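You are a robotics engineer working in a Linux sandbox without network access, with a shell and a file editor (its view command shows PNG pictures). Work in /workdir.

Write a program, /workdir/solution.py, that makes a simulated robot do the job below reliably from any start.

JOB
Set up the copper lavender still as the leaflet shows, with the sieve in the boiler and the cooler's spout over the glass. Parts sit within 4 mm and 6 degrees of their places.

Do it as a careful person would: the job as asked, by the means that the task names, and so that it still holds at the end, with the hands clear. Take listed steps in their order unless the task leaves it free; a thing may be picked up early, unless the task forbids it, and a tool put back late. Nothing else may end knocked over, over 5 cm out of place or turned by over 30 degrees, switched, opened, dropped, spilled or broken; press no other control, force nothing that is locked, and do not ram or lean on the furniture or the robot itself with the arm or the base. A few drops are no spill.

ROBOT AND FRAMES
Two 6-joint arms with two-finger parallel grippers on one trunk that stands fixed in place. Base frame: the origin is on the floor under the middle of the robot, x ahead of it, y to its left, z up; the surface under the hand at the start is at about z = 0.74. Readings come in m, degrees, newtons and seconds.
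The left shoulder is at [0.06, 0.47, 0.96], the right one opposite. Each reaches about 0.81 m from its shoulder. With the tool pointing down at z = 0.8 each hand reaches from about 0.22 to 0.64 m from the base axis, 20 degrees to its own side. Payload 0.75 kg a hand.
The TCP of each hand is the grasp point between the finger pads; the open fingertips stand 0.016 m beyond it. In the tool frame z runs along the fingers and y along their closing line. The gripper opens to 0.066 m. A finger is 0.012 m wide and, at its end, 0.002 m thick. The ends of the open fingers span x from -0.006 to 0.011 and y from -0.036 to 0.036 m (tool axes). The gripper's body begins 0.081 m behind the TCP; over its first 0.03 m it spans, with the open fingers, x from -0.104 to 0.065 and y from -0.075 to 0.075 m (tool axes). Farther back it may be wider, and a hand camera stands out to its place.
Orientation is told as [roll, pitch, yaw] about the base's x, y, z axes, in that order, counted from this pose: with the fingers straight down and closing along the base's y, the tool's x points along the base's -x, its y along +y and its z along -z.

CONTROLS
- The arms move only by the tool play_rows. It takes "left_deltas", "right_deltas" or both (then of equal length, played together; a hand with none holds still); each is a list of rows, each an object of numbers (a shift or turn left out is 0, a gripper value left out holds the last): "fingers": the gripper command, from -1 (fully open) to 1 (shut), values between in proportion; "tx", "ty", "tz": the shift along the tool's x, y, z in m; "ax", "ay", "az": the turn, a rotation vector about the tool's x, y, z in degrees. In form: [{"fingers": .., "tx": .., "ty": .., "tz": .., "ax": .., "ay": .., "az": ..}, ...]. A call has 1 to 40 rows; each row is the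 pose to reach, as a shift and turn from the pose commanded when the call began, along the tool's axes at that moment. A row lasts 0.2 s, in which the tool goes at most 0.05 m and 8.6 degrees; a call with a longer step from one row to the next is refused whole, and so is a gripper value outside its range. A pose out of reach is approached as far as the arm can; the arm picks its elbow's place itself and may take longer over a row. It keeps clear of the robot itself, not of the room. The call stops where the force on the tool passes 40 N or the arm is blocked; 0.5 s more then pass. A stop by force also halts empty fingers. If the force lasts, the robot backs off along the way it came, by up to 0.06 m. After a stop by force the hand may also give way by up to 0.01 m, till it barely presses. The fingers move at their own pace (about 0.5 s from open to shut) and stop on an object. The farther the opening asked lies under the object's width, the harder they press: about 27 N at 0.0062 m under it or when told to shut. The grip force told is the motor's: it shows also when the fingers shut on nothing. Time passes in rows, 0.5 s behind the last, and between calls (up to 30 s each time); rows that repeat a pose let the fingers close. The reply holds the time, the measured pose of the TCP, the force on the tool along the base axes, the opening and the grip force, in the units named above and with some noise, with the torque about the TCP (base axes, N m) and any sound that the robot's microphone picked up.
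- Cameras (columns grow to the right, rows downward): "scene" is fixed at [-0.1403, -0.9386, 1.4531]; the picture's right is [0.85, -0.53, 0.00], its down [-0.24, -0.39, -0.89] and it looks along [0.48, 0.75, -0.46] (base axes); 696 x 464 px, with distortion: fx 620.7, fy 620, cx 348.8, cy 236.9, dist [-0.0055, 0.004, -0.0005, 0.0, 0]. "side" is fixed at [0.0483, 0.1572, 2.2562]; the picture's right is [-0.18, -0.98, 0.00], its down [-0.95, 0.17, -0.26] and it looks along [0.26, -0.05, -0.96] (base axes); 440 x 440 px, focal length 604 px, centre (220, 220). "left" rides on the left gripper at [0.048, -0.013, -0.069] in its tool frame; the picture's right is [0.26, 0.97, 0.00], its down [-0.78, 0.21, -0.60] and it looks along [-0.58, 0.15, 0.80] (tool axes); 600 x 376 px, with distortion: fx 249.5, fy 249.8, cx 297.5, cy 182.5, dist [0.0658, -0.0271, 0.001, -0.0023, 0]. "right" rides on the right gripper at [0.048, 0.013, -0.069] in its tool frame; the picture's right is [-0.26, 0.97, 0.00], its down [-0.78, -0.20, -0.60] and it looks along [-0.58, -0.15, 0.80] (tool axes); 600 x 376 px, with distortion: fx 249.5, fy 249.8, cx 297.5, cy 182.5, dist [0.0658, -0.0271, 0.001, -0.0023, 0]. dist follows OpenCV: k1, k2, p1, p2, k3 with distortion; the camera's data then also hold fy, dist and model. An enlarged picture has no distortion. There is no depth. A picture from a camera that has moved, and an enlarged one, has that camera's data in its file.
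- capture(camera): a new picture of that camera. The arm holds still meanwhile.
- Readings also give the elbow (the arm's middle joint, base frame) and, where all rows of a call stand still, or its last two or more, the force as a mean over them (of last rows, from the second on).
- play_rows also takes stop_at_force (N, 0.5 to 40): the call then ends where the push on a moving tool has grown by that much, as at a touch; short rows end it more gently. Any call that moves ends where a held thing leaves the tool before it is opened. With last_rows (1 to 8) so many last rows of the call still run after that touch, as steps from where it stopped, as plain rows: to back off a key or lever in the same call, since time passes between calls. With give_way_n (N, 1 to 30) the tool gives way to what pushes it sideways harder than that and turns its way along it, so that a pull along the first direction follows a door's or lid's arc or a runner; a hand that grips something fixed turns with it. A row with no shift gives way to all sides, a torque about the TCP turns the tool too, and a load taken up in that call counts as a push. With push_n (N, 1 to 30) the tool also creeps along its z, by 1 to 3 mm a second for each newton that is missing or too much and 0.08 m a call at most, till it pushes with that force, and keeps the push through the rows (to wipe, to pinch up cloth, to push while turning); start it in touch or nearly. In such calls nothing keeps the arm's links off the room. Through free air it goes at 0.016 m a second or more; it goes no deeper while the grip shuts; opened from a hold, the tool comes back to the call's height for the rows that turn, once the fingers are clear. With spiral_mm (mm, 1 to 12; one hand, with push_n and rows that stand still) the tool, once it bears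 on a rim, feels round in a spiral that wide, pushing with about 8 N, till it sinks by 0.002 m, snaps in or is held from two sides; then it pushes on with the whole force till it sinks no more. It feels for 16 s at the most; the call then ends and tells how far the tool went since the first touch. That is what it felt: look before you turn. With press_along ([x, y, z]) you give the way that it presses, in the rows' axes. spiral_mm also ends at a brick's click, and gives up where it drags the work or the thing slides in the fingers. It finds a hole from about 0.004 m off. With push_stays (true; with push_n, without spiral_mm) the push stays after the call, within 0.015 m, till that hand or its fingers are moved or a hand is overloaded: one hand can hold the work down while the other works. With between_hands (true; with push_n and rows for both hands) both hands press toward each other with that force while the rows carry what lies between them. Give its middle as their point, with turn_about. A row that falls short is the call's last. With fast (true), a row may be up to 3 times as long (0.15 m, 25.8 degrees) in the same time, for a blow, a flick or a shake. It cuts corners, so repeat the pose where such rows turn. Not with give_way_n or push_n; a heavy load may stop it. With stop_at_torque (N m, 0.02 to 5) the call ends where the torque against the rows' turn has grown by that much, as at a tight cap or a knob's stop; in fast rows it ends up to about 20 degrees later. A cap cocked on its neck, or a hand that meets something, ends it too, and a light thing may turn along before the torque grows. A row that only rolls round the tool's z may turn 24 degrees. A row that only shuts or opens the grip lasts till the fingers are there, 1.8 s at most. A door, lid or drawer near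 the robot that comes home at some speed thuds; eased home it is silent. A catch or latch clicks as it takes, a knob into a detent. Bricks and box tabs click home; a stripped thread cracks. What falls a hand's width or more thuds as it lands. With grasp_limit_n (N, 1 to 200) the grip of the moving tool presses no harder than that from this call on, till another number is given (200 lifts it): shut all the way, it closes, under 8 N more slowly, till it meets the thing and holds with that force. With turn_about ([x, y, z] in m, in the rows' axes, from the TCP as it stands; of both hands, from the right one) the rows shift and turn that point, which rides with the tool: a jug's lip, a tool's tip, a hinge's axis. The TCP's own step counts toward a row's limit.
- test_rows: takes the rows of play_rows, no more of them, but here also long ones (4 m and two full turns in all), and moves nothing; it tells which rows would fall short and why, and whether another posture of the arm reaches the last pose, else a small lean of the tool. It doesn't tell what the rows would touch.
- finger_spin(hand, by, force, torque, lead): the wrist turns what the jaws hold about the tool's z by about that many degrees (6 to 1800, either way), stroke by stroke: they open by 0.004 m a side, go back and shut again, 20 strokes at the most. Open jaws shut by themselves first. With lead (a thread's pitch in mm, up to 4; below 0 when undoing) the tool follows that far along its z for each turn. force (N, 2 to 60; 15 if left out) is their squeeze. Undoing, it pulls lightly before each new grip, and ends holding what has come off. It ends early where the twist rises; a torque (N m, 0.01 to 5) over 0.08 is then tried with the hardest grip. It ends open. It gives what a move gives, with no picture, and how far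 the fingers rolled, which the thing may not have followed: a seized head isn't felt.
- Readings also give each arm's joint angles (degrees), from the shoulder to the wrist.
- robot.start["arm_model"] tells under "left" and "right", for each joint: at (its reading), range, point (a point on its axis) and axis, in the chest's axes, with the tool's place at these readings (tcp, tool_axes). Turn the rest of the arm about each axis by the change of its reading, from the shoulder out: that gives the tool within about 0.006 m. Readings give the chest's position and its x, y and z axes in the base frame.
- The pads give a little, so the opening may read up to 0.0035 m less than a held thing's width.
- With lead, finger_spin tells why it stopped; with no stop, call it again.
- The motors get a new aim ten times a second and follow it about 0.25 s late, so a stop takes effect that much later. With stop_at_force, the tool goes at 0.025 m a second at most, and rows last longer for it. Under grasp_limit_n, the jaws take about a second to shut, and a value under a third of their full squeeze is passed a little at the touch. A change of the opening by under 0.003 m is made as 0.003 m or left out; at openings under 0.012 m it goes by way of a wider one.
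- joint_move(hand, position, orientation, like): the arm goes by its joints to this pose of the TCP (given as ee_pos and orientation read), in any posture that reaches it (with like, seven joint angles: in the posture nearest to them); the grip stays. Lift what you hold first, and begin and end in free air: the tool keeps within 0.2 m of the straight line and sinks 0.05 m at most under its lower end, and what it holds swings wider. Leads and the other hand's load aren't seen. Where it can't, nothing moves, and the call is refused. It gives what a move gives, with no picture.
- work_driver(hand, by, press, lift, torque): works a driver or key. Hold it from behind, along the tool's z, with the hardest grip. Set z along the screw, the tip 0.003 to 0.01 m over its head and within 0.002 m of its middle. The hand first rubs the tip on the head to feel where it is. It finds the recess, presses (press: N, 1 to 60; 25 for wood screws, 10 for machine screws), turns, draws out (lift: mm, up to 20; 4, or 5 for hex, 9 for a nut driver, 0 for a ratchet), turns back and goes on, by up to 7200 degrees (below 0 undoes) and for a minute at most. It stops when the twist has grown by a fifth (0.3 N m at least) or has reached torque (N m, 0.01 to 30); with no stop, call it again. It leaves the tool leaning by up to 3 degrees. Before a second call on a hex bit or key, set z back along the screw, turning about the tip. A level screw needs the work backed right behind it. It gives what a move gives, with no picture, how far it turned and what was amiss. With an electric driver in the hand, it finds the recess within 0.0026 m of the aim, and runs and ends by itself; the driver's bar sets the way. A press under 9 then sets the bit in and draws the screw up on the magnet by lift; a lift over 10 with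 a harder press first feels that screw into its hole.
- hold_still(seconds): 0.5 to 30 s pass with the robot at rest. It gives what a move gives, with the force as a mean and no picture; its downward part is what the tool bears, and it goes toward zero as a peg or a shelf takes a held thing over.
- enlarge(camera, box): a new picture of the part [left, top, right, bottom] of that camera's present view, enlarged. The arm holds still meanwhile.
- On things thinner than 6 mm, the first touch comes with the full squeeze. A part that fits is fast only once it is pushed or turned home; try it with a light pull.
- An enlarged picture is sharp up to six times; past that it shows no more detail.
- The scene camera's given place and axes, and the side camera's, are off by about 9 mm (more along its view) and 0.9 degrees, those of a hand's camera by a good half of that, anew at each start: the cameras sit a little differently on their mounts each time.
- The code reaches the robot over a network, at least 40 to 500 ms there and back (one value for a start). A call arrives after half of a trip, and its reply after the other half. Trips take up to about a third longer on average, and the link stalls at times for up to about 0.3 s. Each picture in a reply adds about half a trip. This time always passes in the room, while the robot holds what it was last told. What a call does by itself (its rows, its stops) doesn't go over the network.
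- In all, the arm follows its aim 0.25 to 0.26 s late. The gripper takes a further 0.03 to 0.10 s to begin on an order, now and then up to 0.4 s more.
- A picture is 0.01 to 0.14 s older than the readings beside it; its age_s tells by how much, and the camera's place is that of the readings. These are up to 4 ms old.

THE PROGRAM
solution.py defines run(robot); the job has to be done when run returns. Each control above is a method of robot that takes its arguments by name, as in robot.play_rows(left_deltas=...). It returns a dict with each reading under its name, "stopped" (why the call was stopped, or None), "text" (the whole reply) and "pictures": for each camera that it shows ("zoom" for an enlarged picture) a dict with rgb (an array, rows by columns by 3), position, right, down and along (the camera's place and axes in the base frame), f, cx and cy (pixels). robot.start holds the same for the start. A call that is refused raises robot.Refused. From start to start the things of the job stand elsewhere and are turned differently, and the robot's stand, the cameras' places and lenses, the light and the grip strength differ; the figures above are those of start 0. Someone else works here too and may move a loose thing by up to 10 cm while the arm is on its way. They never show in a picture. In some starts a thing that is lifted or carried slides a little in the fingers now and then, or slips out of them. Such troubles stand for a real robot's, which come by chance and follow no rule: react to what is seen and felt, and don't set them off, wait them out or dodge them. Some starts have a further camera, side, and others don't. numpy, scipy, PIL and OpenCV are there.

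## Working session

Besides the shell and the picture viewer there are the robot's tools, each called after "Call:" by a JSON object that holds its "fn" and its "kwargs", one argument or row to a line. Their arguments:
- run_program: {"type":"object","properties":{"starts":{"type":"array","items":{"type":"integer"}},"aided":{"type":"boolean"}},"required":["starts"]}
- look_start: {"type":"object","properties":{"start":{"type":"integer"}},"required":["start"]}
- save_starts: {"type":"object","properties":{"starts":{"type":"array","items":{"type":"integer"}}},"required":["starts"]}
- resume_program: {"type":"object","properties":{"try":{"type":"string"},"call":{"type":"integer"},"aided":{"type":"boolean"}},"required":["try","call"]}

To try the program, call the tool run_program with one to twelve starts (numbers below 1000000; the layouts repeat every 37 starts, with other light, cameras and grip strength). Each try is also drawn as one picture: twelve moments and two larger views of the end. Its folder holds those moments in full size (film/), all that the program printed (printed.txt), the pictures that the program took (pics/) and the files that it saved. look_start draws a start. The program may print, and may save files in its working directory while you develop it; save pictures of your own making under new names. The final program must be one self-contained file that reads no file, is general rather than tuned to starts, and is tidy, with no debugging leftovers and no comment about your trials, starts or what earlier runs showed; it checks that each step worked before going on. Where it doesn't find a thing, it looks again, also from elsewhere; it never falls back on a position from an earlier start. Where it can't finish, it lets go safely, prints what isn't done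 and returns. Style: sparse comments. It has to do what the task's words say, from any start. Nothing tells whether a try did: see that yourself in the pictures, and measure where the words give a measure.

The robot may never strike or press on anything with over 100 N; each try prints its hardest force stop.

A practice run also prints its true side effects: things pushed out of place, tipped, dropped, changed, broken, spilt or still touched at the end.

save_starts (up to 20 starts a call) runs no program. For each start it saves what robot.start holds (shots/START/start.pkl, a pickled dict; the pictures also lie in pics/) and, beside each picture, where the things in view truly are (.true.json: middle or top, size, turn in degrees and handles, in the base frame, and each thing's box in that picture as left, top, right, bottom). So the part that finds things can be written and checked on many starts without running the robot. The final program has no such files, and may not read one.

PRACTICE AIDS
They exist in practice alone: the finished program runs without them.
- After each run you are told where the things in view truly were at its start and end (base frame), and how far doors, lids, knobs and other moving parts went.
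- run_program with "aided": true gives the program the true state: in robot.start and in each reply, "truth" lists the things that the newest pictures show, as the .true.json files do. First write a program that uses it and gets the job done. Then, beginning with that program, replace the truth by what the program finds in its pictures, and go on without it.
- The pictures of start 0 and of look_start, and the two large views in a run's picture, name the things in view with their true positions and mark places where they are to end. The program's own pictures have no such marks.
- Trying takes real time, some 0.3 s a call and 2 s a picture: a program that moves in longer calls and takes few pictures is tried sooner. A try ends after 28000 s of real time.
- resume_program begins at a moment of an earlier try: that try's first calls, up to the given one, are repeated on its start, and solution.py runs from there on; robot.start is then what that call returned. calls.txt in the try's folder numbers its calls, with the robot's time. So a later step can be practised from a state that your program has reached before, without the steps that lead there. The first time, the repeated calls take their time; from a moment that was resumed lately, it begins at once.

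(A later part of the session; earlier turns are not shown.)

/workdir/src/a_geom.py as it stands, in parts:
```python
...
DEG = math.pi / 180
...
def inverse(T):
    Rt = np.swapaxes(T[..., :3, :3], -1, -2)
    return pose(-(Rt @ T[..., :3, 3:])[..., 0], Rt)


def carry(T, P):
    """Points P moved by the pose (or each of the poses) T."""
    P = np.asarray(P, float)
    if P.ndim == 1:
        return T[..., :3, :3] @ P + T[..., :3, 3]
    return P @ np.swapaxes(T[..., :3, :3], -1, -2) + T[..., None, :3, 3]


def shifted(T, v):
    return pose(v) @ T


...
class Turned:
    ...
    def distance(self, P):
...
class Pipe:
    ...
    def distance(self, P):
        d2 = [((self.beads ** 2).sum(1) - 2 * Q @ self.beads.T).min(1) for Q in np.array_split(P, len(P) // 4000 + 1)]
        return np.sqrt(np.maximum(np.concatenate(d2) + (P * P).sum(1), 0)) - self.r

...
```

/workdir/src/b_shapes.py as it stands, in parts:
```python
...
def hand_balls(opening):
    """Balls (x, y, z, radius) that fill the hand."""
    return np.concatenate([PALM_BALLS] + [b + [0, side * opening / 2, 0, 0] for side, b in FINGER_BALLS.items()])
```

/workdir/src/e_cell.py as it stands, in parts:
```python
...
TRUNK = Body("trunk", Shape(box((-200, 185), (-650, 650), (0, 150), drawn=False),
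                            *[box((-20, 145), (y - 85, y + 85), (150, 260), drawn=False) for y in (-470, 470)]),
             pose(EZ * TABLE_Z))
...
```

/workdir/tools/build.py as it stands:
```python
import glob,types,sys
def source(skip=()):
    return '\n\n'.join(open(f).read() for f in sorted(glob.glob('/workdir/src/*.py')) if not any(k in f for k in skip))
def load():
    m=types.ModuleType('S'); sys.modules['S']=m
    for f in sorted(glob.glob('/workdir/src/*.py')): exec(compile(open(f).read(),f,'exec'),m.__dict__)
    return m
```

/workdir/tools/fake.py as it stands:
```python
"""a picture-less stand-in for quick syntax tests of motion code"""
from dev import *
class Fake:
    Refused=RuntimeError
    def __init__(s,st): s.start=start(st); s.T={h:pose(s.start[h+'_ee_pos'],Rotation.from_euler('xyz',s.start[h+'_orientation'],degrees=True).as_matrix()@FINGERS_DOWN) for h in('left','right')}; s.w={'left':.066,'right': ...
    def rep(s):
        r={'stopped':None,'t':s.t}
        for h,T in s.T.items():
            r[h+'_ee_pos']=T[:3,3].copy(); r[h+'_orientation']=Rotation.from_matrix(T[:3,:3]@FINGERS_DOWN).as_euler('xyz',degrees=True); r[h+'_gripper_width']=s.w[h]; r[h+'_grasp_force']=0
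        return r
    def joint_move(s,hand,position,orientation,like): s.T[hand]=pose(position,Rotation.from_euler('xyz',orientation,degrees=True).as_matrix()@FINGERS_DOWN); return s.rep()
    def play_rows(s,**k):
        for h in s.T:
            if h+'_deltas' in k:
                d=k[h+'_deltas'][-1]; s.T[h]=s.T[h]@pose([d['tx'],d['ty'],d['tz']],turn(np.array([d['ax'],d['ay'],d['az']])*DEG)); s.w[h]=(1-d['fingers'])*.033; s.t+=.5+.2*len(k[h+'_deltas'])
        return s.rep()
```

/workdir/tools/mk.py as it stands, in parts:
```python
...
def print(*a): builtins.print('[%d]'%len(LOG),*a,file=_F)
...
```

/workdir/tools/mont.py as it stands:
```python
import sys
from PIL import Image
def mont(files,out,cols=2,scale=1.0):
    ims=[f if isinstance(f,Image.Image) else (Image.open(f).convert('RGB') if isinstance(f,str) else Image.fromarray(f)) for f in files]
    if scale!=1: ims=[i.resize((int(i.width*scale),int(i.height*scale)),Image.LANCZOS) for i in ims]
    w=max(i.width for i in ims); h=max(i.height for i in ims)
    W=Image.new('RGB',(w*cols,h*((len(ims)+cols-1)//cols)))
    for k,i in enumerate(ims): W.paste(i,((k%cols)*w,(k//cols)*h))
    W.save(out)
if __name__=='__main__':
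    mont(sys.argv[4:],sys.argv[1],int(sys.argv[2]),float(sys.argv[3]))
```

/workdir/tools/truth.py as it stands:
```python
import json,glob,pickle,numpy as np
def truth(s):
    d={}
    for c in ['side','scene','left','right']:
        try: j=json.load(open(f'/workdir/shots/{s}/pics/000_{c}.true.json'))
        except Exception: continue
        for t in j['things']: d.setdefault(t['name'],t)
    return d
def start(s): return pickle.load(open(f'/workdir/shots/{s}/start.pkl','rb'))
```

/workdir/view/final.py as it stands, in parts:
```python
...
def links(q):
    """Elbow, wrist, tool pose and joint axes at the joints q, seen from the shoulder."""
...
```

```bash
cd /workdir; cat src/d_arm.py
```

```text
# ---------------------------------------------------------------- arms
# Joint vectors leave out the reading's idle third joint and count the left arm's rolls like the right's.

UPPER_ARM = np.array([0.0595, 0, 0.3])
FOREARM, WRIST_TO_TCP = 0.3, 0.1997
JOINT_LOW = np.array([-150, -95, 25, -160, 9, -170]) * DEG
JOINT_HIGH = np.array([150, 68.5, 165, 160, 121, 170]) * DEG
JOINT_WEIGHT = np.array([1, 1.5, 3, 1, 1, 1])
JOINT_EASE = np.array([20, 18, 25, 50, 15, 30]) * DEG
FINGERS_DOWN = np.diag([-1.0, 1.0, -1.0])
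FRICTION = np.array([0.12, 0.85, 0.52, 0.22, 0.36, 0.25]) * DEG
SOFTNESS = np.array([0, 0.13, 0.11, 0.8, 0.45, 1.0]) * DEG


UNITS = np.r_[[MM] * 3, [DEG] * 3]  #dbg
class Trouble(Exception):
    """A step did not go as planned."""


class Change(Trouble):
    """A part has moved, through no fault of the plan."""


def links(q):
    """Elbow, wrist, tool pose and joint axes at the joints q, seen from the shoulder."""
    R, turns, axes = np.eye(3), [], []
    for k, axis in enumerate((2, 1, 1, 2, 1, 2)):
        R = R @ about(axis, q[..., k])
        turns.append(R)
        axes.append(R[..., axis])
    elbow = turns[1] @ UPPER_ARM
    wrist = elbow + turns[2][..., 2] * FOREARM
    return elbow, wrist, pose(wrist + R[..., 2] * WRIST_TO_TCP, R), np.stack(axes, -2)


def joints_for(T):
    """Joints for tool poses seen from the shoulder, with the elbow up and the wrist bent."""
    w = T[..., :3, 3] - WRIST_TO_TCP * T[..., :3, 2]
    upper, lean = norm(UPPER_ARM), math.atan2(UPPER_ARM[0], UPPER_ARM[2])
    c = ((w * w).sum(-1) - upper ** 2 - FOREARM ** 2) / (2 * upper * FOREARM)
    bend = np.arccos(np.clip(c, -1, 1))
    q1 = np.arctan2(w[..., 1], w[..., 0])
    q2 = (np.arctan2(norm(w[..., :2]), w[..., 2]) - lean
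          - np.arctan2(FOREARM * np.sin(bend), upper + FOREARM * np.cos(bend)))
    M = np.swapaxes(about(2, q1) @ about(1, q2 + lean + bend), -1, -2) @ T[..., :3, :3]
    return np.stack([q1, q2, lean + bend, np.arctan2(M[..., 1, 2], M[..., 0, 2]),
                     np.arccos(np.clip(M[..., 2, 2], -1, 1)), np.arctan2(M[..., 2, 1], -M[..., 2, 0])], -1)


def weight_on(q):
    """Roughly the torque that the arm's own weight puts on each joint."""
    elbow, wrist, T, axes = links(q)
    hand = 0.9 * (0.075 * T[..., :3, 2] - 0.012 * T[..., :3, 0])
    forearm = hand + 1.35 * (wrist - elbow)
    whole = forearm + 2.36 * elbow
    return (np.cross(np.stack([whole, whole, forearm, hand, hand, hand], -2), -9.8 * EZ) * axes).sum(-1)


def strain(Q):
    """0 for an easy posture, rising towards the joints' limits and infinite beyond them."""
    room = np.minimum(Q - JOINT_LOW, JOINT_HIGH - Q)
    return np.where((room > 0).all(-1), np.maximum(0, 1 - room / JOINT_EASE) ** 2 @ JOINT_WEIGHT, np.inf)


def eased(n):
    s = np.arange(1, n + 1) / n
    return s if n < 3 else (1 - np.cos(math.pi * s)) / 2


def hand_turn(heading, tilt, spin=0.0):
    """Tool axes with the fingers leaning from straight down towards `heading`."""
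    return about(2, heading) @ about(1, -np.asarray(tilt)) @ about(2, spin) @ FINGERS_DOWN


def between(A, B, shares):
    """Poses on the straight way from A to B."""
    d = difference(B, A) * np.asarray(shares)[:, None]
    return pose(A[:3, 3] + d[:, :3], turn(d[:, 3:]) @ A[:3, :3])


def offset(x):
    return pose(x[..., :3], turn(x[..., 3:6]))


class Arm:
    """One arm. Its readings are some degrees off, so a model of their errors is learnt from its camera:
    joint offsets, give under weight, the shoulder's place, the tool's, and a part that drifts as it moves."""

    DRIFT = np.r_[[0.7 * MM] * 3, [0.2 * DEG] * 3]
    ERRORS = np.r_[np.array([3.5, 1.5, 1.5, 3.5, 3.5, 3.5]) * DEG, np.array([0, 0.15, 0.25, 0.7, 0.7, 0.7]) * DEG,
                   np.array([40, 40, 7]) * MM, np.array([0.5, 0.5, 0.5]) * DEG,
                   np.array([2.5, 2.5, 2.5]) * MM, np.array([0.5, 0.5, 0.5]) * DEG, DRIFT]

    def __init__(self, robot, name):
        self.robot, self.name, self.side = robot, name, 1 if name == "left" else -1
        start = robot.start
        self.shoulder = np.array(start["chest position"]) + start["arm_model"][name]["point"][1]
        self.x, self.P = np.zeros(len(self.ERRORS)), np.diag(self.ERRORS ** 2)
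        self.push = {1: np.zeros(6), -1: np.zeros(6)}
        self.command = self.reading(start)
        self.q, self.held, self.held_width = joints_for(self.command), None, 0
        self.told_mount = inverse(shifted(self.command, self.shoulder)) @ camera_pose(start["pictures"][name])
        self.mount, self.mount_support = Frame(self.told_mount.copy()), 0.0
        self.aim_opening, self.adrift, self.setbacks = FULL_OPENING, False, []
        self.take(start)

    def reading(self, reply):
        R = Rotation.from_euler("xyz", reply[self.name + "_orientation"], degrees=True).as_matrix()
        return pose(reply[self.name + "_ee_pos"] - self.shoulder, R @ FINGERS_DOWN)

    def take(self, reply):
        self.opening = reply[self.name + "_gripper_width"]
        self.squeeze = reply[self.name + "_grasp_force"]  #dbg
        self.moved_to(joints_for(self.reading(reply)))

    def moved_to(self, q):
        kept = math.exp(-0.02 - norm(q - self.q) / (25 * DEG))
        decay = np.r_[np.ones(24), [kept] * 6]
        self.x, self.P = self.x * decay, self.P * np.outer(decay, decay)
        self.P[24:, 24:] += np.diag(self.DRIFT ** 2 * (1 - kept ** 2))
        self.q = q
        self.renew()

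    def renew(self):
        T = self.place(self.q)
        near = self.place(self.q, self.x + 1e-6 * np.eye(len(self.x)))
        self.slopes = np.c_[near[:, :3, 3] - T[:3, 3], turn_of(near[:, :3, :3] @ T[:3, :3].T)].T / 1e-6
        self.tool = Frame(T, cov=self.slopes @ self.P @ self.slopes.T)
        if self.held:
            self.held.parent = self.tool

    def learn(self, seen):
        """Takes in the tool's pose and spread as fitted to a picture."""
        before = self.x
        self.renew()
        for _ in range(3):
            gain = self.P @ self.slopes.T @ np.linalg.inv(self.tool.cov)
            self.x = before + gain @ (difference(seen.T, self.tool.T) + self.slopes @ (self.x - before))
            rest = np.eye(len(before)) - gain @ self.slopes
            self.renew()
        self.P = rest @ self.P @ rest.T + gain @ (seen.cov + spread(0.3, 0.08)) @ gain.T
        self.renew()

    def place(self, q, x=None):
        """Where the tool truly is at the read joints q."""
        x = self.x if x is None else x
        T = links(q + x[..., :6] + x[..., 6:12] * weight_on(q))[2]
        return shifted(offset(x[..., 12:18]) @ T @ offset(x[..., 18:24] + x[..., 24:]), self.shoulder)

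    def joints(self, T):
        """The joints to read with the tool truly at T."""
        x = self.x
        q = joints_for(inverse(offset(x[12:18])) @ shifted(T, -self.shoulder) @ inverse(offset(x[18:24] + x[24:])))
        stretched = q[..., 2] < 11.3 * DEG
        q = q - x[:6]
        q = q - x[6:12] * weight_on(q - x[6:12] * weight_on(q))
        q[..., 2] = np.where(stretched, 0, q[..., 2])
        return q

    def fingers(self, tool=None):
        return [Body("finger", FINGERS[s], pose(EY * s * self.opening / 2), tool or self.tool) for s in (-1, 1)]

    def limbs(self):
        elbow, wrist = links(self.q)[:2]
        bones = Shape(Pipe(np.array([0 * elbow, elbow, wrist]) / MM, 55, step=20))
        return self.fingers() + [Body("palm", PALM, np.eye(4), self.tool), Body("arm", bones, pose(self.shoulder))]

    def still_holds(self):
        return self.opening > max(self.held_width - 0.006, 0.35 * self.held_width)

    def holding_pose(self):
        """The command that keeps the arm where it is."""
        return links(self.q - SOFTNESS * weight_on(self.q) + (self.push[1] + self.push[-1]) / 2)[2]

    def play(self, commands, openings=None):
        """Plays commanded poses, splitting steps that are too long for a row."""
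        rows, last = [], self.command
        for k, T in enumerate(commands):
            d = difference(T, last)
            n = int(max(norm(d[:3]) / 0.048, norm(d[3:]) / (8.2 * DEG))) + 1
            self.aim_opening = self.aim_opening if openings is None else openings[k]
            rows += [(M, self.aim_opening) for M in between(last, T, np.arange(1, n + 1) / n)]
            last = T
        for k in range(0, len(rows), 40):
            deltas = []
            for T, opening in rows[k:k + 40]:
                D = inverse(self.command) @ T
                values = np.r_[D[:3, 3], turn_of(D) / DEG, np.clip(1 - 2 * opening / FULL_OPENING, -1, 1)]
                deltas.append(dict(zip(("tx", "ty", "tz", "ax", "ay", "az", "fingers"), values.tolist())))
            reply = self.robot.play_rows(**{self.name + "_deltas": deltas})
            self.command = T
            self.take(reply)
            if reply["stopped"] or "out of reach" in reply["text"]:
                self.command, self.adrift = self.holding_pose(), True
                kind = Change if self.held and not self.still_holds() else Trouble
                raise kind(f"the {self.name} arm stopped: {reply['stopped'] or 'out of reach'}")

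    def follow(self, Q, free=True):
        """Moves through the joint rows Q. Each joint's command leads it by its friction and then relaxes;
        in free air the lead is corrected by how far off the joint ends."""
        Q = np.r_[self.q[None], Q]
        steps = np.diff(Q, axis=0)
        ways = np.sign(steps) * (np.abs(steps).sum(0) > 0.02 * DEG)
        ways = np.r_[ways[:1], ways, ways[-1:], ways[-1:], np.zeros((1, 6))]
        Q = np.r_[Q, Q[-1:], Q[-1:], Q[-1:]]
        lead = ways * FRICTION + (1 + ways) / 2 * self.push[1] + (1 - ways) / 2 * self.push[-1]
        self.play(links(Q - SOFTNESS * weight_on(Q) + lead)[2])
        if free:
            miss = np.clip(Q[-1] - self.q, -0.5 * DEG, 0.5 * DEG)
            for way in (1, -1):
                self.push[way] = np.clip(self.push[way] + 0.6 * miss * (ways[-2] == way), -1.5 * DEG, 1.5 * DEG)

    def go(self, T, speed=0.1, free=True):
        """Moves the tool straight to T."""
        d = difference(T, self.tool.T)
        n = int(max(norm(d[:3]), norm(d[3:]) * 0.2) / speed / 0.2) + 1
        Q = self.joints(between(self.tool.T, T, eased(n)))
        if (Q[:, 2] < 16 * DEG).any() or np.abs(np.diff(np.r_[self.q[None], Q], axis=0)).max() > 1:
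            raise Trouble(f"the {self.name} arm can't go straight there")
        self.follow(Q, free)

    def creep(self, T, pivot=np.zeros(3), within=0.0008):
        """Goes to T, and corrects by the joint readings till the tool's point `pivot` is nearly there."""
        for _ in range(4):
            miss = difference(T, self.tool.T, pivot)
            if norm(miss[:2]) < within and abs(miss[2]) < 2 * within and norm(miss[3:]) < 0.8 * DEG:
                return
            self.go(T, 0.06)
            within *= 1.15

    def reached(self, T, pivot):
        if norm(difference(T, self.tool.T, pivot)[:3]) > 0.007:
            raise Trouble(f"the {self.name} arm falls short")

    @contextlib.contextmanager
    def trying(self, T):
        """Notes the posture at T as one to avoid, if the step within goes wrong."""
        try:
            yield
        except Trouble as trouble:
            if not isinstance(trouble, Change):
                self.setbacks.append(self.joints(T))
            raise

    def set_opening(self, opening, step=0.008):
        n = int(abs(opening - self.opening) / step) + 1
        self.play([self.command] * (n + 1), np.r_[np.linspace(self.opening, opening, n + 1)[1:], opening])

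    def jump(self, T):
        """Goes to T by the robot's own joint move, which also tells what is commanded."""
        q = np.insert(joints_for(shifted(T, -self.shoulder)), 2, 0) / DEG
        q = q * (np.array([-1, 1, 1, 1, -1, 1, -1]) if self.side > 0 else 1)
        angles = Rotation.from_matrix(T[:3, :3] @ FINGERS_DOWN).as_euler("xyz", degrees=True)
        self.take(self.robot.joint_move(hand=self.name, position=T[:3, 3].tolist(), orientation=angles.tolist(),
                                        like=q.tolist()))
        self.command, self.adrift = shifted(T, -self.shoulder), False

    def picture(self, box=None):
        if box is None:
            pic = self.robot.capture(camera=self.name)["pictures"][self.name]
        else:
            pic = self.robot.enlarge(camera=self.name, box=box)["pictures"]["zoom"]
        view = View(pic, Frame(self.mount.T, self.tool))
        view.screens, view.wide = self.fingers(), box is None
        return view

    def close_up(self, wide, point, radius):
        """An enlarged picture of the surroundings of a point, if the wide picture shows it."""
        uv = wide.project(point)
        if not wide.inside(uv, -20):
            return []
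        half = np.clip(radius * wide.f[0] / norm(point - wide.eye()), 32, 130) * wide.size / wide.size[1]
        uv = np.clip(uv, half, wide.size - half)
        return [self.picture([int(v) for v in np.r_[uv - half, uv + half]])]

    def calibrate(self):
        """Finds how the camera sits on the hand, from the fingers in its pictures."""
        shots, trials = [], [(self.mount_support, self.mount.T)]
        for opening in (0.033, 0.05, FULL_OPENING):
            self.set_opening(opening, 0.017)
            view = self.picture()
            view.frame, view.screens = self.mount, []
            shots.append((view, self.fingers(Frame(np.eye(4)))))
        for shift in np.c_[tuple(grid(*[[-0.01, 0, 0.01]] * 3))]:
            self.mount.T, self.mount.cov = self.told_mount @ pose(shift), spread(5, 0.5)
            for view, fingers in shots:
                self.mount.cov = self.mount.cov + spread(0.5, 0.1)
                fit([view], fingers, [self.mount])
            edges = [Edges(view, finger, fingers, 4) for view, fingers in shots for finger in fingers]
            trials.append((agreement(edges)[0], self.mount.T))
        self.mount_support, self.mount.T = max(trials, key=lambda trial: trial[0])
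        print(self.name, "mount", (difference(self.mount.T, self.told_mount) / UNITS).round(2), self.mount_support)  #dbg
```

```bash
cd /workdir; cat src/h_handle.py src/i_job.py; cat tools/o2.py; ls runs | tail -5
```

```text
# ---------------------------------------------------------------- picking and putting down

def unspun(part, T, like):
    """The pose T of a part, spun about its axis to be as near to `like` as may be, if it is round."""
    return pose(T[:3, 3], swing(like[:3, 2], T[:3, 2]) @ like[:3, :3]) if part.kind.round else T


def watch(cell, arm, part, close_up=True):
    """Looks at the part, and raises Trouble if it isn't where it was thought to be."""
    cell.observe(arm, [part], (part.centre(), part.shape.radius + 0.01) if close_up else None)
    if part.misses:
        raise Change(f"the {part.name} isn't where it was")


def grasp(cell, hop, part):
    arm = hop.arm

    def aim(back):
        return unspun(part, part.T, hop.start.T) @ hop.grip @ pose(-EZ * back)

    cell.engage(arm)
    arm.set_opening(wide_for(hop.width), 0.02)
    cell.travel(arm, aim(0.055))
    for back in (0.02, 0):
        watch(cell, arm, part)
        arm.go(aim(back), 0.06)
    watch(cell, arm, part, close_up=False)
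    arm.creep(aim(0), GRIP_POINT)
    arm.reached(aim(0), GRIP_POINT)
    arm.set_opening(hop.width + 0.004)
    arm.set_opening(max(hop.width - 0.01, 0), 0.004)
    print("closed", part.name, arm.opening, arm.squeeze, (difference(aim(0), arm.tool.T, GRIP_POINT) / UNITS).round(1))  #dbg
    if not -0.0045 < arm.opening - hop.width < 0.003 or arm.opening < 0.001:
        raise Trouble(f"the fingers didn't close well on the {part.name}")
    part.T, part.parent, arm.held, part.seated = inverse(arm.tool.T) @ part.T, arm.tool, part, False
    part.T[1, 3] -= carry(part.T, carry(hop.grip, GRIP_POINT))[1]
    part.as_planned, arm.held_width = part.T, arm.opening


def pick(cell, hop, part):
    grasp(cell, hop, part)
    hop.arm.go(shifted(hop.arm.tool.T, EZ * hop.start.lift), 0.05)
    check_hold(cell, hop.arm)


def twist(cell, hop, part):
    """Turns a part in its seat till it points the right way."""
    arm = hop.arm
    grasp(cell, hop, part)
    rest = nudged(part.world(), np.r_[np.zeros(5), -misfit(cell, part)[5]])
    try:
        for _ in range(2):
            arm.go(rest @ inverse(part.T), 0.015, free=False)
            if abs(misfit(cell, part)[5]) < DEG:
                break
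    finally:
        release(cell, arm, rest)


def slip(slide, pivot):
    """The spread of a held part's pose, which mostly slides along the pads and pivots between them."""
    return np.diag(np.r_[np.array([slide, 0.7, slide]) * MM, np.array([1.5, pivot, 1.5]) * DEG] ** 2)


def check_hold(cell, arm, must_see=True):
    """Measures how the part lies in the fingers, and raises Trouble if that calls for a new plan."""
    part = arm.held
    if not arm.still_holds():
        raise Change(f"the {part.name} has slipped out")
    before, part.pivot, part.cov = part.T, carry(inverse(part.T), GRIP_POINT), slip(1.5, 2)
    views, edges = cell.observe(arm, [part], (part.centre(), part.shape.radius + 0.01))
    worth, best = evidence(edges, part), part.T
    for pivot in np.array([0, 18, -18, 36, -36, 54, -54, 72, -72, 90, -90]) * DEG:
        part.T, part.cov = nudged(before, np.r_[0, 0, 0, EY * pivot], part.pivot), slip(5, 8)
        fit([view for view in views if view.wide], [part], [part], cell.things(), rounds=2, keep=False)
        rival = evidence(fit(views, [part], [part], cell.things(), wide=False, rounds=2, keep=False))
        if rival > worth + (0.04 if worth < 0.4 or cell.witness else 0.15):
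            print("rival", pivot / DEG, "%.2f > %.2f" % (rival, worth), (difference(part.T, before, part.pivot) / UNITS).round(1))  #dbg
            worth, best = rival, part.T
        if worth > 0.4:
            break
    part.T = best if worth > 0.25 else before
    moved = difference(part.T, unspun(part, part.as_planned, part.T), part.pivot)
    part.pivot, part.misses = part.shape.centre, 0
    if worth <= 0.25 and must_see:
        raise Trouble(f"the {part.name} can't be made out in the fingers")
    if norm(moved[:3]) > 0.003 or norm(moved[3:]) > 5 * DEG:
        part.as_planned = part.T
        raise Change(f"the {part.name} has shifted in the fingers")


def put_down(cell, hop, part):
    arm, end = hop.arm, hop.end
    depth = part.kind.depth if end.deep else 0

    def aim(height):
        T = seat_of(cell, part.name) if end.is_seat else end.T
        return shifted(unspun(part, T, hop.tool_at_end @ part.T), EZ * height) @ inverse(part.T)

    def lag(height):
        return difference(arm.tool.T, aim(height), part.T[:3, 3])[2]

    cell.travel(arm, aim(end.lift))
    if part.kind is NECK and end.is_seat:
        cell.call_witness(carry(part.world(), NECK_MARKS))
    check_hold(cell, arm, end.deep)
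    above = max(depth + 0.004, end.drop)
    arm.creep(aim(end.lift), part.T[:3, 3], 0.002)
    arm.go(aim(above), 0.05)
    if end.deep:
        check_hold(cell, arm)
        arm.creep(aim(above), part.T[:3, 3])
    for height in [*np.arange(depth - 0.012, 0.008, -0.025), end.drop] if above > end.drop else []:
        arm.go(aim(height - 0.001), 0.03, free=False)
        if lag(height) > 0.0012:
            arm.go(aim(height - 0.001 - min(lag(height), 0.004)), 0.03, free=False)
        if end.deep:
            check_hold(cell, arm)
            print("down", part.name, height, (difference(arm.tool.T, aim(height), part.T[:3, 3]) / UNITS).round(1))  #dbg
            if lag(height) > 0.0045:
                raise Trouble(f"the {part.name} doesn't go in")
    print("let go", part.name, (difference(arm.tool.T, aim(end.drop), part.T[:3, 3]) / UNITS).round(1))  #dbg
    arm.reached(aim(end.drop), part.T[:3, 3])
    release(cell, arm, aim(0) @ part.T)
    # The cooler's spout may be out of sight from here, so it is confirmed by later looks.
    if end.is_seat and part.kind is not COOLER:
        watch(cell, arm, part)
        confirm(cell, part)


def release(cell, arm, rest):
    """Lets go of the held part, which should come to lie at the pose `rest`."""
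    part = arm.held
    part.T, part.parent, arm.held = part.world(), None, None
    try:
        withdraw(cell, arm)
    finally:
        part.T = rest
        part.doubt(2, 3)


def withdraw(cell, arm):
    """Opens the fingers as far as there is room, and draws them back."""
    things, start = cell.obstacles(), arm.tool.T
    openings = np.linspace(min(arm.opening + 0.005, FULL_OPENING), wide_for(arm.opening + 0.001), 6)
    for back in (0.02, 0.055):
        Q = arm.joints(between(arm.tool.T, start @ pose(-EZ * back), [0, 0.5, 1]))
        room = [arm_gap(arm, Q, w, things).min() + 0.03 * w for w in openings]
        if openings[np.argmax(room)] > arm.opening + 0.003:
            arm.set_opening(openings[np.argmax(room)], 0.005)
        arm.go(start @ pose(-EZ * back), 0.05)


def misfit(cell, part):
    T = part.world()
    return difference(T, unspun(part, seat_of(cell, part.name), T), part.pivot)


def askew(cell, part, by):
    """Whether the part is the cooler and sits in its seat, but is turned by more than `by` degrees."""
    d = misfit(cell, part)
    sits = norm(part.T[:3, 3] - seat_of(cell, part.name)[:3, 3]) < 0.003 and angle(part.T[:3, 2], EZ) < 3 * DEG
    return part.kind is COOLER and sits and abs(d[5]) > by * DEG


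def confirm(cell, part):
    """Notes whether the part sits in its seat, and returns that."""
    d = misfit(cell, part)
    part.seated = norm(d[:3]) < 0.003 and norm(d[3:]) < 4 * DEG
    print("misfit", part.name, (d / UNITS).round(1), part.seated) if norm(d[:3]) < 0.03 else None  #dbg
    if part.seated:
        part.doubt(0.6, 0.5)
    return part.seated


def over_seat(cell, part, within):
    """Whether the part is about in its seat, or above it."""
    d = part.centre() - carry(seat_of(cell, part.name), part.shape.centre)
    return norm(d[:2]) < within and d[2] > -0.01


def recover(cell):
    """Brings the working arm clear of everything, whatever it was doing."""
    arm, part = cell.busy, cell.busy.held
    if part and not arm.still_holds():
        part.T, part.parent, arm.held = part.world(), None, None
        below = shifted(part.T, -EZ * hovering(cell, part))
        part.T = seat_of(cell, part.name) if over_seat(cell, part, 0.04) else below
        part.doubt(3, 7)
    load = carry(part.T, part.shape.skin(0.01)) if arm.held else None
    rises = np.arange(0, 0.11, 0.01)
    Q = arm.joints(shifted(arm.tool.T, np.outer(rises, EZ)))
    clear = np.minimum(arm_gap(arm, Q, arm.opening, cell.things([arm.held]), load), 0.012)
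    if clear[0] < 0.012 and arm.held:
        arm.go(shifted(arm.tool.T, EZ * rises[np.argmax(np.where(Q[:, 2] > 20 * DEG, clear, -1))]), 0.04)
    elif clear[0] < 0.012:
        withdraw(cell, arm)
    for arm in cell.arms:
        if arm.adrift:
            arm.jump(shifted(arm.holding_pose(), arm.shoulder))
# ---------------------------------------------------------------- the job

MOST_TROUBLES = 14


class Job:
    """Works through the parts in the leaflet's order, one move at a time."""

    def __init__(self, robot):
        self.cell, self.mishaps = Cell(robot), (Trouble, robot.Refused, ValueError)
        self.moves, self.troubles = collections.Counter(), collections.Counter()
        self.aside, self.fumbles = False, 0

    def undone(self):
        return [n for n in KIT if n not in self.cell.parts or not self.cell.parts[n].seated]

    def review(self):
        """Looks the still over from three sides. Parts that seem to be off count as undone again."""
        cell = self.cell
        parts = [part for part in cell.parts.values() if part.seated]
        target = np.mean([part.centre() for part in parts], 0)
        for part in parts:
            part.doubt(1.5, 2)
        edges = [e for _ in range(3) for e in scan(cell, target, 0.33, 0.14, parts)[1]]
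        for part in parts:
            support, count = agreement(edges, part)
            part.seated = confirm(cell, part) and (count < 60 or support > LOST)
            part.misses = 0

    def straighten(self, part):
        """Turns the cooler in its seat if it needs that. Returns whether it did."""
        if not askew(self.cell, part, 2.5 if self.moves[part.name] < 5 else 3.5):
            return False
        hop = plan_twist(self.cell, part)
        print("===== twist", (misfit(self.cell, part) / UNITS).round(1), hop.total)  #dbg
        if not np.isfinite(hop.total):
            return False
        self.moves[part.name] += 1
        with hop.arm.trying(part.T @ hop.grip):
            twist(self.cell, hop, part)
        return True

    def choose(self):
        """The part to pick next, and whether it is only to be put aside. None if it need not be picked."""
        cell = self.cell
        if len(cell.parts) < len(KIT):
            survey(cell)
        if any(part.seated and part.misses > 1 for part in cell.parts.values()):
            self.review()
        name, *later = self.undone()
        for other in later:
            if cell.parts[other].misses:
                inspect(cell, other)
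        part, top = inspect(cell, name), name
        if self.straighten(part) or confirm(cell, part):
            return None, False
        while top in ABOVE and over_seat(cell, cell.parts[ABOVE[top]], 0.02):
            top = ABOVE[top]
        if top == name:
            top = next((n for n in later if not self.moves[n] and hemmed_in(cell, cell.parts[n])), name)
        return (part, False) if top == name else (inspect(cell, top), True)

    def move(self):
        cell = self.cell
        part = cell.busy.held
        if part:
            self.fumbles += 1
            hop = plan(cell, part, self.aside, 2.5 * max(self.fumbles - 2, 0))
        else:
            part, self.aside = self.choose()
            if part is None:
                return
            self.moves[part.name] += 1
            print("=====", part.name, "aside" * self.aside, LOG.t)  #dbg
            self.fumbles, hop = 0, plan(cell, part, self.aside)
            with hop.arm.trying(part.T @ hop.grip):
                pick(cell, hop, part)
        with hop.arm.trying(hop.tool_at_end):
            put_down(cell, hop, part)

    def attempt(self, step):
        """Does the step. Where it goes wrong, says so and gets clear. Returns whether it went well."""
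        try:
            step()
            return True
        except self.mishaps as mishap:
            print(mishap)
        for _ in range(2):
            try:
                recover(self.cell)
                break
            except self.mishaps as mishap:
                print(mishap)
        return False

    def assemble(self):
        """Returns whether the still stands complete."""
        if not any(self.attempt(self.cell.start) for _ in range(2)):
            return False
        for _ in range(4):
            while self.undone():
                name = self.undone()[0]
                if not self.attempt(self.move):
                    self.troubles[name] += 1 if len(self.cell.parts) == len(KIT) else 5
                if self.troubles[name] > MOST_TROUBLES or self.moves[name] > MOST_TROUBLES:
                    return False
            if self.attempt(self.review) and not self.undone():
                return True
        return False

    def lay_down(self):
        """Sets down what is still held: at a free spot if it can, else straight below."""
        cell, arm = self.cell, self.cell.busy
        for _ in range(3):
            if arm.held:
                self.attempt(lambda: put_down(cell, plan(cell, arm.held, True), arm.held))
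        if arm.held:
            part = arm.held
            falls = np.arange(0, 0.4, 0.003)
            skin = carry(shifted(part.world(), -np.outer(falls, EZ)), part.shape.skin(0.01))
            fall = falls[np.argmax(gap(skin, 0, cell.things([part])) < 0.002)]
            arm.go(shifted(arm.tool.T, -EZ * fall), 0.04, free=False)
            release(cell, arm, part.world())

    def park(self):
        self.cell.travel(self.cell.busy, self.cell.parking(self.cell.busy))


def run(robot):
    job = Job(robot)
    done = job.assemble()
    job.attempt(job.lay_down)
    job.attempt(job.park)
    print("The still is set up." if done else "Not done: " + (", ".join(job.undone()) or "the last check"))
from dev import *
import re
D=pickle.load(open('/workdir/runs/021_start0/probe.pkl','rb'))
print(collections.Counter(re.sub(r'[-0-9.]+','N',d[2])[:150] for d in D).most_common(6))
bad=np.array(['short' in d[2] and 'row 5' in d[2] for d in D]); Q=np.array([d[1] for d in D])
sh=np.array([[.06,.47 if d[0]=='left' else -.47,.96] for d in D]); W=shifted(links(Q)[2],sh); b=hand_balls(.066)
P=carry(W,b[:,:3]); dist=(TRUNK.shape.distance(carry(inverse(TRUNK.T),P.reshape(-1,3)),.2).reshape(P.shape[:2])-b[:,3]).min(1)
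for lo in np.arange(-.03,.1,.01):
    m=(dist>=lo)&(dist<lo+.01); print('%.2f'%lo,m.sum(),bad[m].sum())
for i in np.nonzero(bad&(dist>0.005))[0][:25]: print((Q[i]/DEG).round(),W[i,:3,3].round(2),'%.3f'%dist[i],re.search(r'row 5[^\n]*',D[i][2]).group(0)[:90])
q=np.array([-19.7,-5.4,152.8,38,25.4,126.4])*DEG; P=carry(shifted(links(q)[2],[.06,-.47,.96]),b[:,:3]); print((TRUNK.shape.distance(carry(inverse(TRUNK.T),P),.2)-b[:,3]).min())
020_start225
020_start229
020_start238
020_start253
021_start0
```

```bash
cd /workdir/tools; export OMP_NUM_THREADS=1 OPENBLAS_NUM_THREADS=1; cat > o3.py <<'E'
from dev import *
import re
D=pickle.load(open('/workdir/runs/021_start0/probe.pkl','rb'))
print(len(D))
bad=np.array(['body' in d[2] for d in D]); Q=np.array([d[1] for d in D])
sh=np.array([[.06,.47 if d[0]=='left' else -.47,.96] for d in D]); W=shifted(links(Q)[2],sh); b=hand_balls(.066)
P=carry(W,b[:,:3]); dist=(TRUNK.shape.distance(carry(inverse(TRUNK.T),P.reshape(-1,3)),.2).reshape(P.shape[:2])-b[:,3]).min(1)
for lo in np.arange(-.08,.1,.01):
    m=(dist>=lo)&(dist<lo+.01); print('%.2f'%lo,m.sum(),bad[m].sum())
for i in np.nonzero(bad)[0][:25]: print(D[i][0],(Q[i]/DEG).round(),W[i,:3,3].round(2),'%.3f'%dist[i],D[i][2][:200].replace('\n',' '))
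E
python o3.py; grep -n "" ../runs/020_start221/printed.txt | grep -v observe | tail -60 | cut -c1-220
```

```text
900
-0.08 0 0
-0.07 0 0
-0.06 0 0
-0.05 0 0
-0.04 2 1
-0.03 52 11
-0.02 52 3
-0.01 96 1
-0.00 79 0
0.01 98 0
0.02 103 0
0.03 102 0
0.04 118 0
0.05 100 0
0.06 30 0
0.07 31 0
0.08 21 0
0.09 9 0
right [-21.  10. 151. -47.  35. 107.] [ 0.21 -0.62  0.78] -0.030 right hand would fall short: row 5 (row 5: the arm would meet the robot's body; short by 0.023 m and 5.0 degrees; no clear posture reaches the last pose from here)
right [ 27.  45. 112.  25.  92. -38.] [ 0.2  -0.3   0.79] -0.009 right hand would fall short: row 5 (row 5: the arm would meet the robot's body; short by 0.004 m and 1.0 degrees; no clear posture reaches the last pose from here; it does with the tool turned by [0.0
right [ -21.   24.  136.  -50.   51. -160.] [ 0.23 -0.66  0.77] -0.012 right hand would fall short: row 5 (row 5: the arm would meet the robot's body; short by 0.016 m and 85.0 degrees; another posture of the arm reaches the last pose)
right [ 19. -24. 162. -73.  39. -96.] [ 0.29 -0.52  0.89] -0.018 right hand would fall short: row 5 (row 5: the arm would meet the robot's body; short by 0.005 m and 6.0 degrees; no clear posture reaches the last pose from here; it does with the tool turned by [-6.
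right [  8.  14. 155. -80.  71. -53.] [ 0.25 -0.63  0.87] -0.030 right hand would fall short: row 5 (row 5: the arm would meet the robot's body; short by 0.003 m and 6.0 degrees; no clear posture reaches the last pose from here; it does with the tool turned by [-10
right [ -8. -25. 164.  33.  17. 126.] [ 0.28 -0.47  0.86] -0.029 right hand would fall short: row 5 (row 5: the arm would meet the robot's body; short by 0.015 m and 13.0 degrees; no clear posture reaches the last pose from here; it does with the tool turned by [-1
right [-23.   1. 157.  49.  44. -17.] [ 0.24 -0.43  0.81] -0.029 right hand would fall short: row 5 (row 5: the arm would meet the robot's body; short by 0.004 m and 1.0 degrees; no clear posture reaches the last pose from here; it does with the tool turned by [-10
right [  -7.  -23.  162.  -58.   13. -113.] [ 0.3  -0.54  0.87] -0.012 right hand would fall short: row 5 (row 5: the arm would meet the robot's body; short by 0.009 m and 7.0 degrees; no clear posture reaches the last pose from here; it does with the tool turned by [-4.
right [  8.   4. 153.  13.  34.  36.] [ 0.22 -0.42  0.78] -0.022 right hand would fall short: row 5 (row 5: the arm would meet the robot's body; short by 0.011 m and 2.0 degrees; no clear posture reaches the last pose from here; it does with the tool turned by [-11
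right [-20.  24. 159.  85.  58. 115.] [ 0.25 -0.36  0.81] -0.030 right hand would fall short: row 4, 5 (row 4: the arm would meet the robot's body; short by 0.009 m and 13.0 degrees; no clear posture reaches the last pose from here; it does with the tool turned by 
right [-34.  12. 148.  34.  66. 121.] [ 0.21 -0.45  0.83] -0.030 right hand would fall short: row 5 (row 5: the arm would meet the robot's body; short by 0.021 m and 176.0 degrees; no clear posture reaches the last pose from here; it does with the tool turned by [-
right [  49.  -14.  159.  -12.   19. -147.] [ 0.21 -0.32  0.82] -0.029 right hand would fall short: row 5 (row 5: the arm would meet the robot's body; short by 0.018 m and 99.0 degrees; no clear posture reaches the last pose from here; it does with the tool turned by [-1
right [ 56.   5. 141.  19.  16. 129.] [ 0.22 -0.2   0.82] -0.032 right hand would fall short: row 5 (row 5: the arm would meet the robot's body; short by 0.014 m and 4.0 degrees; no clear posture reaches the last pose from here; it does with the tool turned by [0.0
left [-37.   6. 145. -56.  33.  66.] [0.22 0.24 0.81] -0.023 left hand would fall short: row 5 (row 5: the arm would meet the robot's body; short by 0.005 m and 1.0 degrees; no clear posture reaches the last pose from here; it does with the tool turned by [-9.0
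left [-21.  16. 148. -30.  30. 126.] [0.22 0.36 0.75] -0.023 left hand would fall short: row 5 (row 5: the arm would meet the robot's body; short by 0.014 m and 5.0 degrees; no clear posture reaches the last pose from here; it does with the tool turned by [7.0,
left [ -31.    5.  164.   68.   74. -104.] [0.22 0.58 0.89] -0.023 left hand would fall short: row 5 (row 5: the arm would meet the robot's body; short by 0.011 m and 9.0 degrees; no clear posture reaches the last pose from here; it does with the tool turned by [-13.
```

```bash
cd /workdir; ls runs/020_start221; grep -n TRUNK src/*.py; grep -n "gap(" src/*.py | grep -v arm_gap; cat tools/ev.sh; cat tools/plant.py
```

```text
calls.txt
dbg.txt
film
film.png
log.pkl
pics
printed.txt
solution.py
src/e_cell.py:7:TRUNK = Body("trunk", Shape(box((-200, 185), (-650, 650), (0, 150), drawn=False),
src/e_cell.py:67:        return self.things(but) + [TRUNK] + easels + unknown
src/e_cell.py:13:def gap(P, radii, things, far=0.03):
src/e_cell.py:38:    return gap(np.concatenate([carry(arm.place(Q), balls[:, :3]), forearm], 1), np.r_[balls[:, 3], [0.04] * 5], things)
src/i_job.py:121:            fall = falls[np.argmax(gap(skin, 0, cell.things([part])) < 0.002)]
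for d in /workdir/runs/$1_start*; do echo "-- ${d##*start}: $(grep -v 'observe\|mount\|stand \[\|support\|let go\| down [a-z]\|witness\|closed\|misfit\|=====\|rival\|plan\|\] found\|is set up\|\] t ' $d/dbg.txt | sed 's/stopped: stopped in row.*left the tool.*/LOST/; s/ in the fingers//' | cut -c1-110 | head -${2:-12} | tr '\n' ';')"; done
from fake import *
import S
def true_cell(s):
    """cell from the truth; leaning directions are guessed"""
    t=truth(s); c=Cell(Fake(s)); tb=t['lavender still board']['centre'] if 'lavender still board' in t else (t['swan neck']['centre'][0]-.0475,t['swan neck']['centre'][1]+.29)
    c.board=Body('board',BOARD,pose([tb[0],tb[1],.74])); c.stand=Body('stand',STAND,c.board.T@STAND_ON_BOARD)
    for n,k in KIT.items():
        if n=='swan neck': c.parts[n]=Part(n,c.board.T@NECK_ON_POSTS); continue
        if n not in t: c.parts[n]=Part(n,np.eye(4)); continue
        ctr=np.array(t[n]['centre']); tl=t[n]['tilt']*DEG; yaw=(t[n]['yaw']-90)*DEG
        if tl<.05: R=about(2,yaw)
        elif tl<1:
            q=ctr-c.board.T[:3,3]; out=-EX if q[0]<-.13 else EY*np.sign(q[1]); R=turn(np.cross(EZ,out)*tl)
        else: R=about(2,yaw+math.pi/2)@about(1,tl)
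        p=Part(n,pose(ctr-R@k.shape.centre,R)); p.T[2,3]-=hovering(c,p); c.parts[n]=p
    return c
def plan_all(s,names=None):
    c=true_cell(s)
    for n,p in c.parts.items():
        if (not names or any(x in n for x in names)) and hemmed_in(c,p):
            print(s,'HEMMED',n); p.T=plan(c,p,True).end.T
    for n in KIT:
        if c.parts[n].T[2,3]>0:
          for k in range(4):
            if names and not any(x in n for x in names): break
            p=c.parts[n]
            try: h=plan(c,p)
            except Trouble as e: print(s,'FAIL',e); break
            if h.end.is_seat: break
            p.T=h.end.T
        c.parts[n].T=seat_of(c,n); c.parts[n].seated=True
if __name__=='__main__':
    names=[a for a in sys.argv[1:] if not a.isdigit()]
    for s in [int(a) for a in sys.argv[1:] if a.isdigit()]:
        t=time.time(); S.print=lambda *a:print(s,*a[1:]); plan_all(s,names)
        if not names: print('%.1fs'%(time.time()-t))
```

```bash
cd /workdir; grep -v "observe" runs/020_start221/dbg.txt | cut -c1-200 | head -70
```

```text
[10] right mount [-0.92 -1.46 -1.04 -0.38 -0.33 -0.46] 0.7285708263936088
[11] right stand [ 0.564 -0.207  0.749] [0.36 0.34 0.23]
[12] support 0.6537838093343283
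[20] left mount [ 4.5  -2.21  1.43  0.05  0.16  0.51] 0.7280057112315557
[21] left stand [ 0.564 -0.222  0.74 ] [0.44 0.2  0.19]
[22] support 0.6580494396528244
[49] found cooler 0.63 [ 0.69  -0.413  0.788] tilt 0 [-0.  0.  1.] 
[49] found boiler 0.59 [0.624 0.075 0.784] tilt 0 [ 0. -0.  1.] 
[49] found sieve 0.54 [0.339 0.079 0.757] tilt 0 [-0. -0.  1.] 
[49] found column 0.53 [ 0.577 -0.022  0.775] tilt 0 [0. 0. 1.] 
[49] found spirit burner 0.53 [ 0.361 -0.146  0.757] tilt 0 [-0.  0.  1.] 
[49] found onion head 0.49 [0.423 0.121 0.782] tilt 0 [-0. -0.  1.] 
[49] found cooling coil 0.48 [ 0.684 -0.186  0.799] tilt 0 [-0.  0.  1.] 
[49] found thermometer 0.46 [ 0.456 -0.298  0.759] tilt 1 [-0.  0.  1.] 
[49] found collecting glass 0.55 [ 0.357 -0.495  0.759] tilt 91 [ 1.   0.1 -0. ] unsure
[55] found spirit burner 0.59 [ 0.362 -0.145  0.757] tilt 0 [-0.  0.  1.] 
[61] found cooling coil 0.47 [ 0.685 -0.186  0.799] tilt 0 [ 0. -0.  1.] 
[61] ===== cooling coil aside 98.0
[61] plan cooling coil  right set down [0.43 0.   0.75] tilt 0 cost 7.1 width 22 tilts 35o 35o drop 0.0 [ 55. 141.] [ 82. 140.]
[73] closed cooling coil 0.0212 25.9 [-0.7 -0.6 -2.4 -0.2  0.3  0.2]
[81] let go cooling coil [-0.9  1.1 -0.2  0.1  0.   0. ]
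[90] found spirit burner 0.59 [ 0.362 -0.145  0.757] tilt 0 [0. 0. 1.] 
[90] ===== spirit burner  151.7
[90] plan spirit burner  right seat cost 2.5 width 5 tilts 10u 10u drop 0.0 [105.  -7.] [49. -4.]
[104] closed spirit burner 0.0046 5.7 [-1.6 -1.6 -0.1 -0.1  0.3 -0.2]
[121] down spirit burner 0.0 [ 0.6 -0.2  0.6  0.   0.1  0.2]
[121] let go spirit burner [ 0.6 -0.2  0.6  0.   0.1  0.2]
[126] misfit spirit burner [ 0.7 -0.2  0.2  0.2 -0.3  0. ] True
[132] found collecting glass 0.45 [ 0.356 -0.495  0.759] tilt 90 [-1.  -0.1 -0. ] unsure
[135] found collecting glass 0.45 [ 0.356 -0.496  0.759] tilt 91 [-1.  -0.1 -0. ] 
[135] ===== collecting glass  222.0
[135] plan collecting glass  right seat cost 11.8 width 36 tilts 18o 75u drop 0.0 [152.  94.] [ 97. 140.]
[138] the right arm stopped: out of reach
[145] found collecting glass 0.49 [ 0.357 -0.495  0.759] tilt 88 [-1.  -0.1  0. ] unsure
[148] found collecting glass 0.49 [ 0.356 -0.495  0.758] tilt 90 [-1.  -0.1 -0. ] 
[148] ===== collecting glass  258.6
[148] plan collecting glass  right seat cost 13.4 width 36 tilts 18o 75u drop 0.0 [152.  94.] [ 97. 140.]
[151] the right arm stopped: out of reach
[158] found collecting glass 0.53 [ 0.357 -0.495  0.758] tilt 90 [-1.  -0.1 -0. ] 
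[158] ===== collecting glass  293.7
[158] plan collecting glass  right seat cost 14.7 width 36 tilts 18o 75u drop 0.0 [152.  94.] [ 97. 140.]
[163] the right arm stopped: out of reach
[164] it found no way there; nothing moved
[165] it found no way there; nothing moved
[171] found collecting glass 0.52 [ 0.357 -0.495  0.758] tilt 90 [-1.  -0.1 -0. ] 
[171] ===== collecting glass  320.3
[171] plan collecting glass  right seat cost 16.9 width 36 tilts 18o 75u drop 0.0 [152.  92.] [ 97. 140.]
[173] the right arm stopped: out of reach
[181] found collecting glass 0.54 [ 0.357 -0.495  0.758] tilt 90 [-1.  -0.1 -0. ] 
[181] ===== collecting glass  349.5
[181] plan collecting glass  right seat cost 17.5 width 36 tilts 18o 75u drop 0.0 [152.  95.] [ 97. 140.]
[183] the right arm stopped: out of reach
[190] found collecting glass 0.46 [ 0.358 -0.495  0.758] tilt 90 [-1.  -0.1 -0. ] unsure
[193] found collecting glass 0.54 [ 0.357 -0.495  0.758] tilt 90 [-1.  -0.1 -0. ] 
[193] ===== collecting glass  380.6
[193] plan collecting glass  right seat cost 19.3 width 36 tilts 18o 75u drop 0.0 [152.  95.] [ 97. 140.]
[196] the right arm stopped: out of reach
[203] found collecting glass 0.48 [ 0.357 -0.495  0.758] tilt 90 [-1.  -0.1 -0. ] 
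[203] ===== collecting glass  406.8
[203] plan collecting glass  right seat cost 20.5 width 36 tilts 18o 75u drop 0.0 [152.  95.] [ 97. 140.]
[205] the right arm stopped: out of reach
[212] found collecting glass 0.55 [ 0.357 -0.495  0.758] tilt 90 [-1.  -0.1 -0. ] 
[212] ===== collecting glass  431.1
[212] plan collecting glass  right seat cost 22.1 width 36 tilts 18o 75u drop 0.0 [152.  95.] [ 97. 140.]
[215] the right arm stopped: out of reach
[222] found collecting glass 0.51 [ 0.357 -0.495  0.758] tilt 90 [-1.  -0.1 -0. ] unsure
[225] found collecting glass 0.49 [ 0.357 -0.495  0.758] tilt 90 [-1.  -0.1 -0. ] unsure
[228] found collecting glass 0.48 [ 0.357 -0.495  0.758] tilt 90 [-1.  -0.1 -0. ] 
[228] ===== collecting glass  470.6
[228] plan collecting glass  right seat cost 23.9 width 36 tilts 18o 75u drop 0.0 [152.  93.] [ 97. 140.]
```

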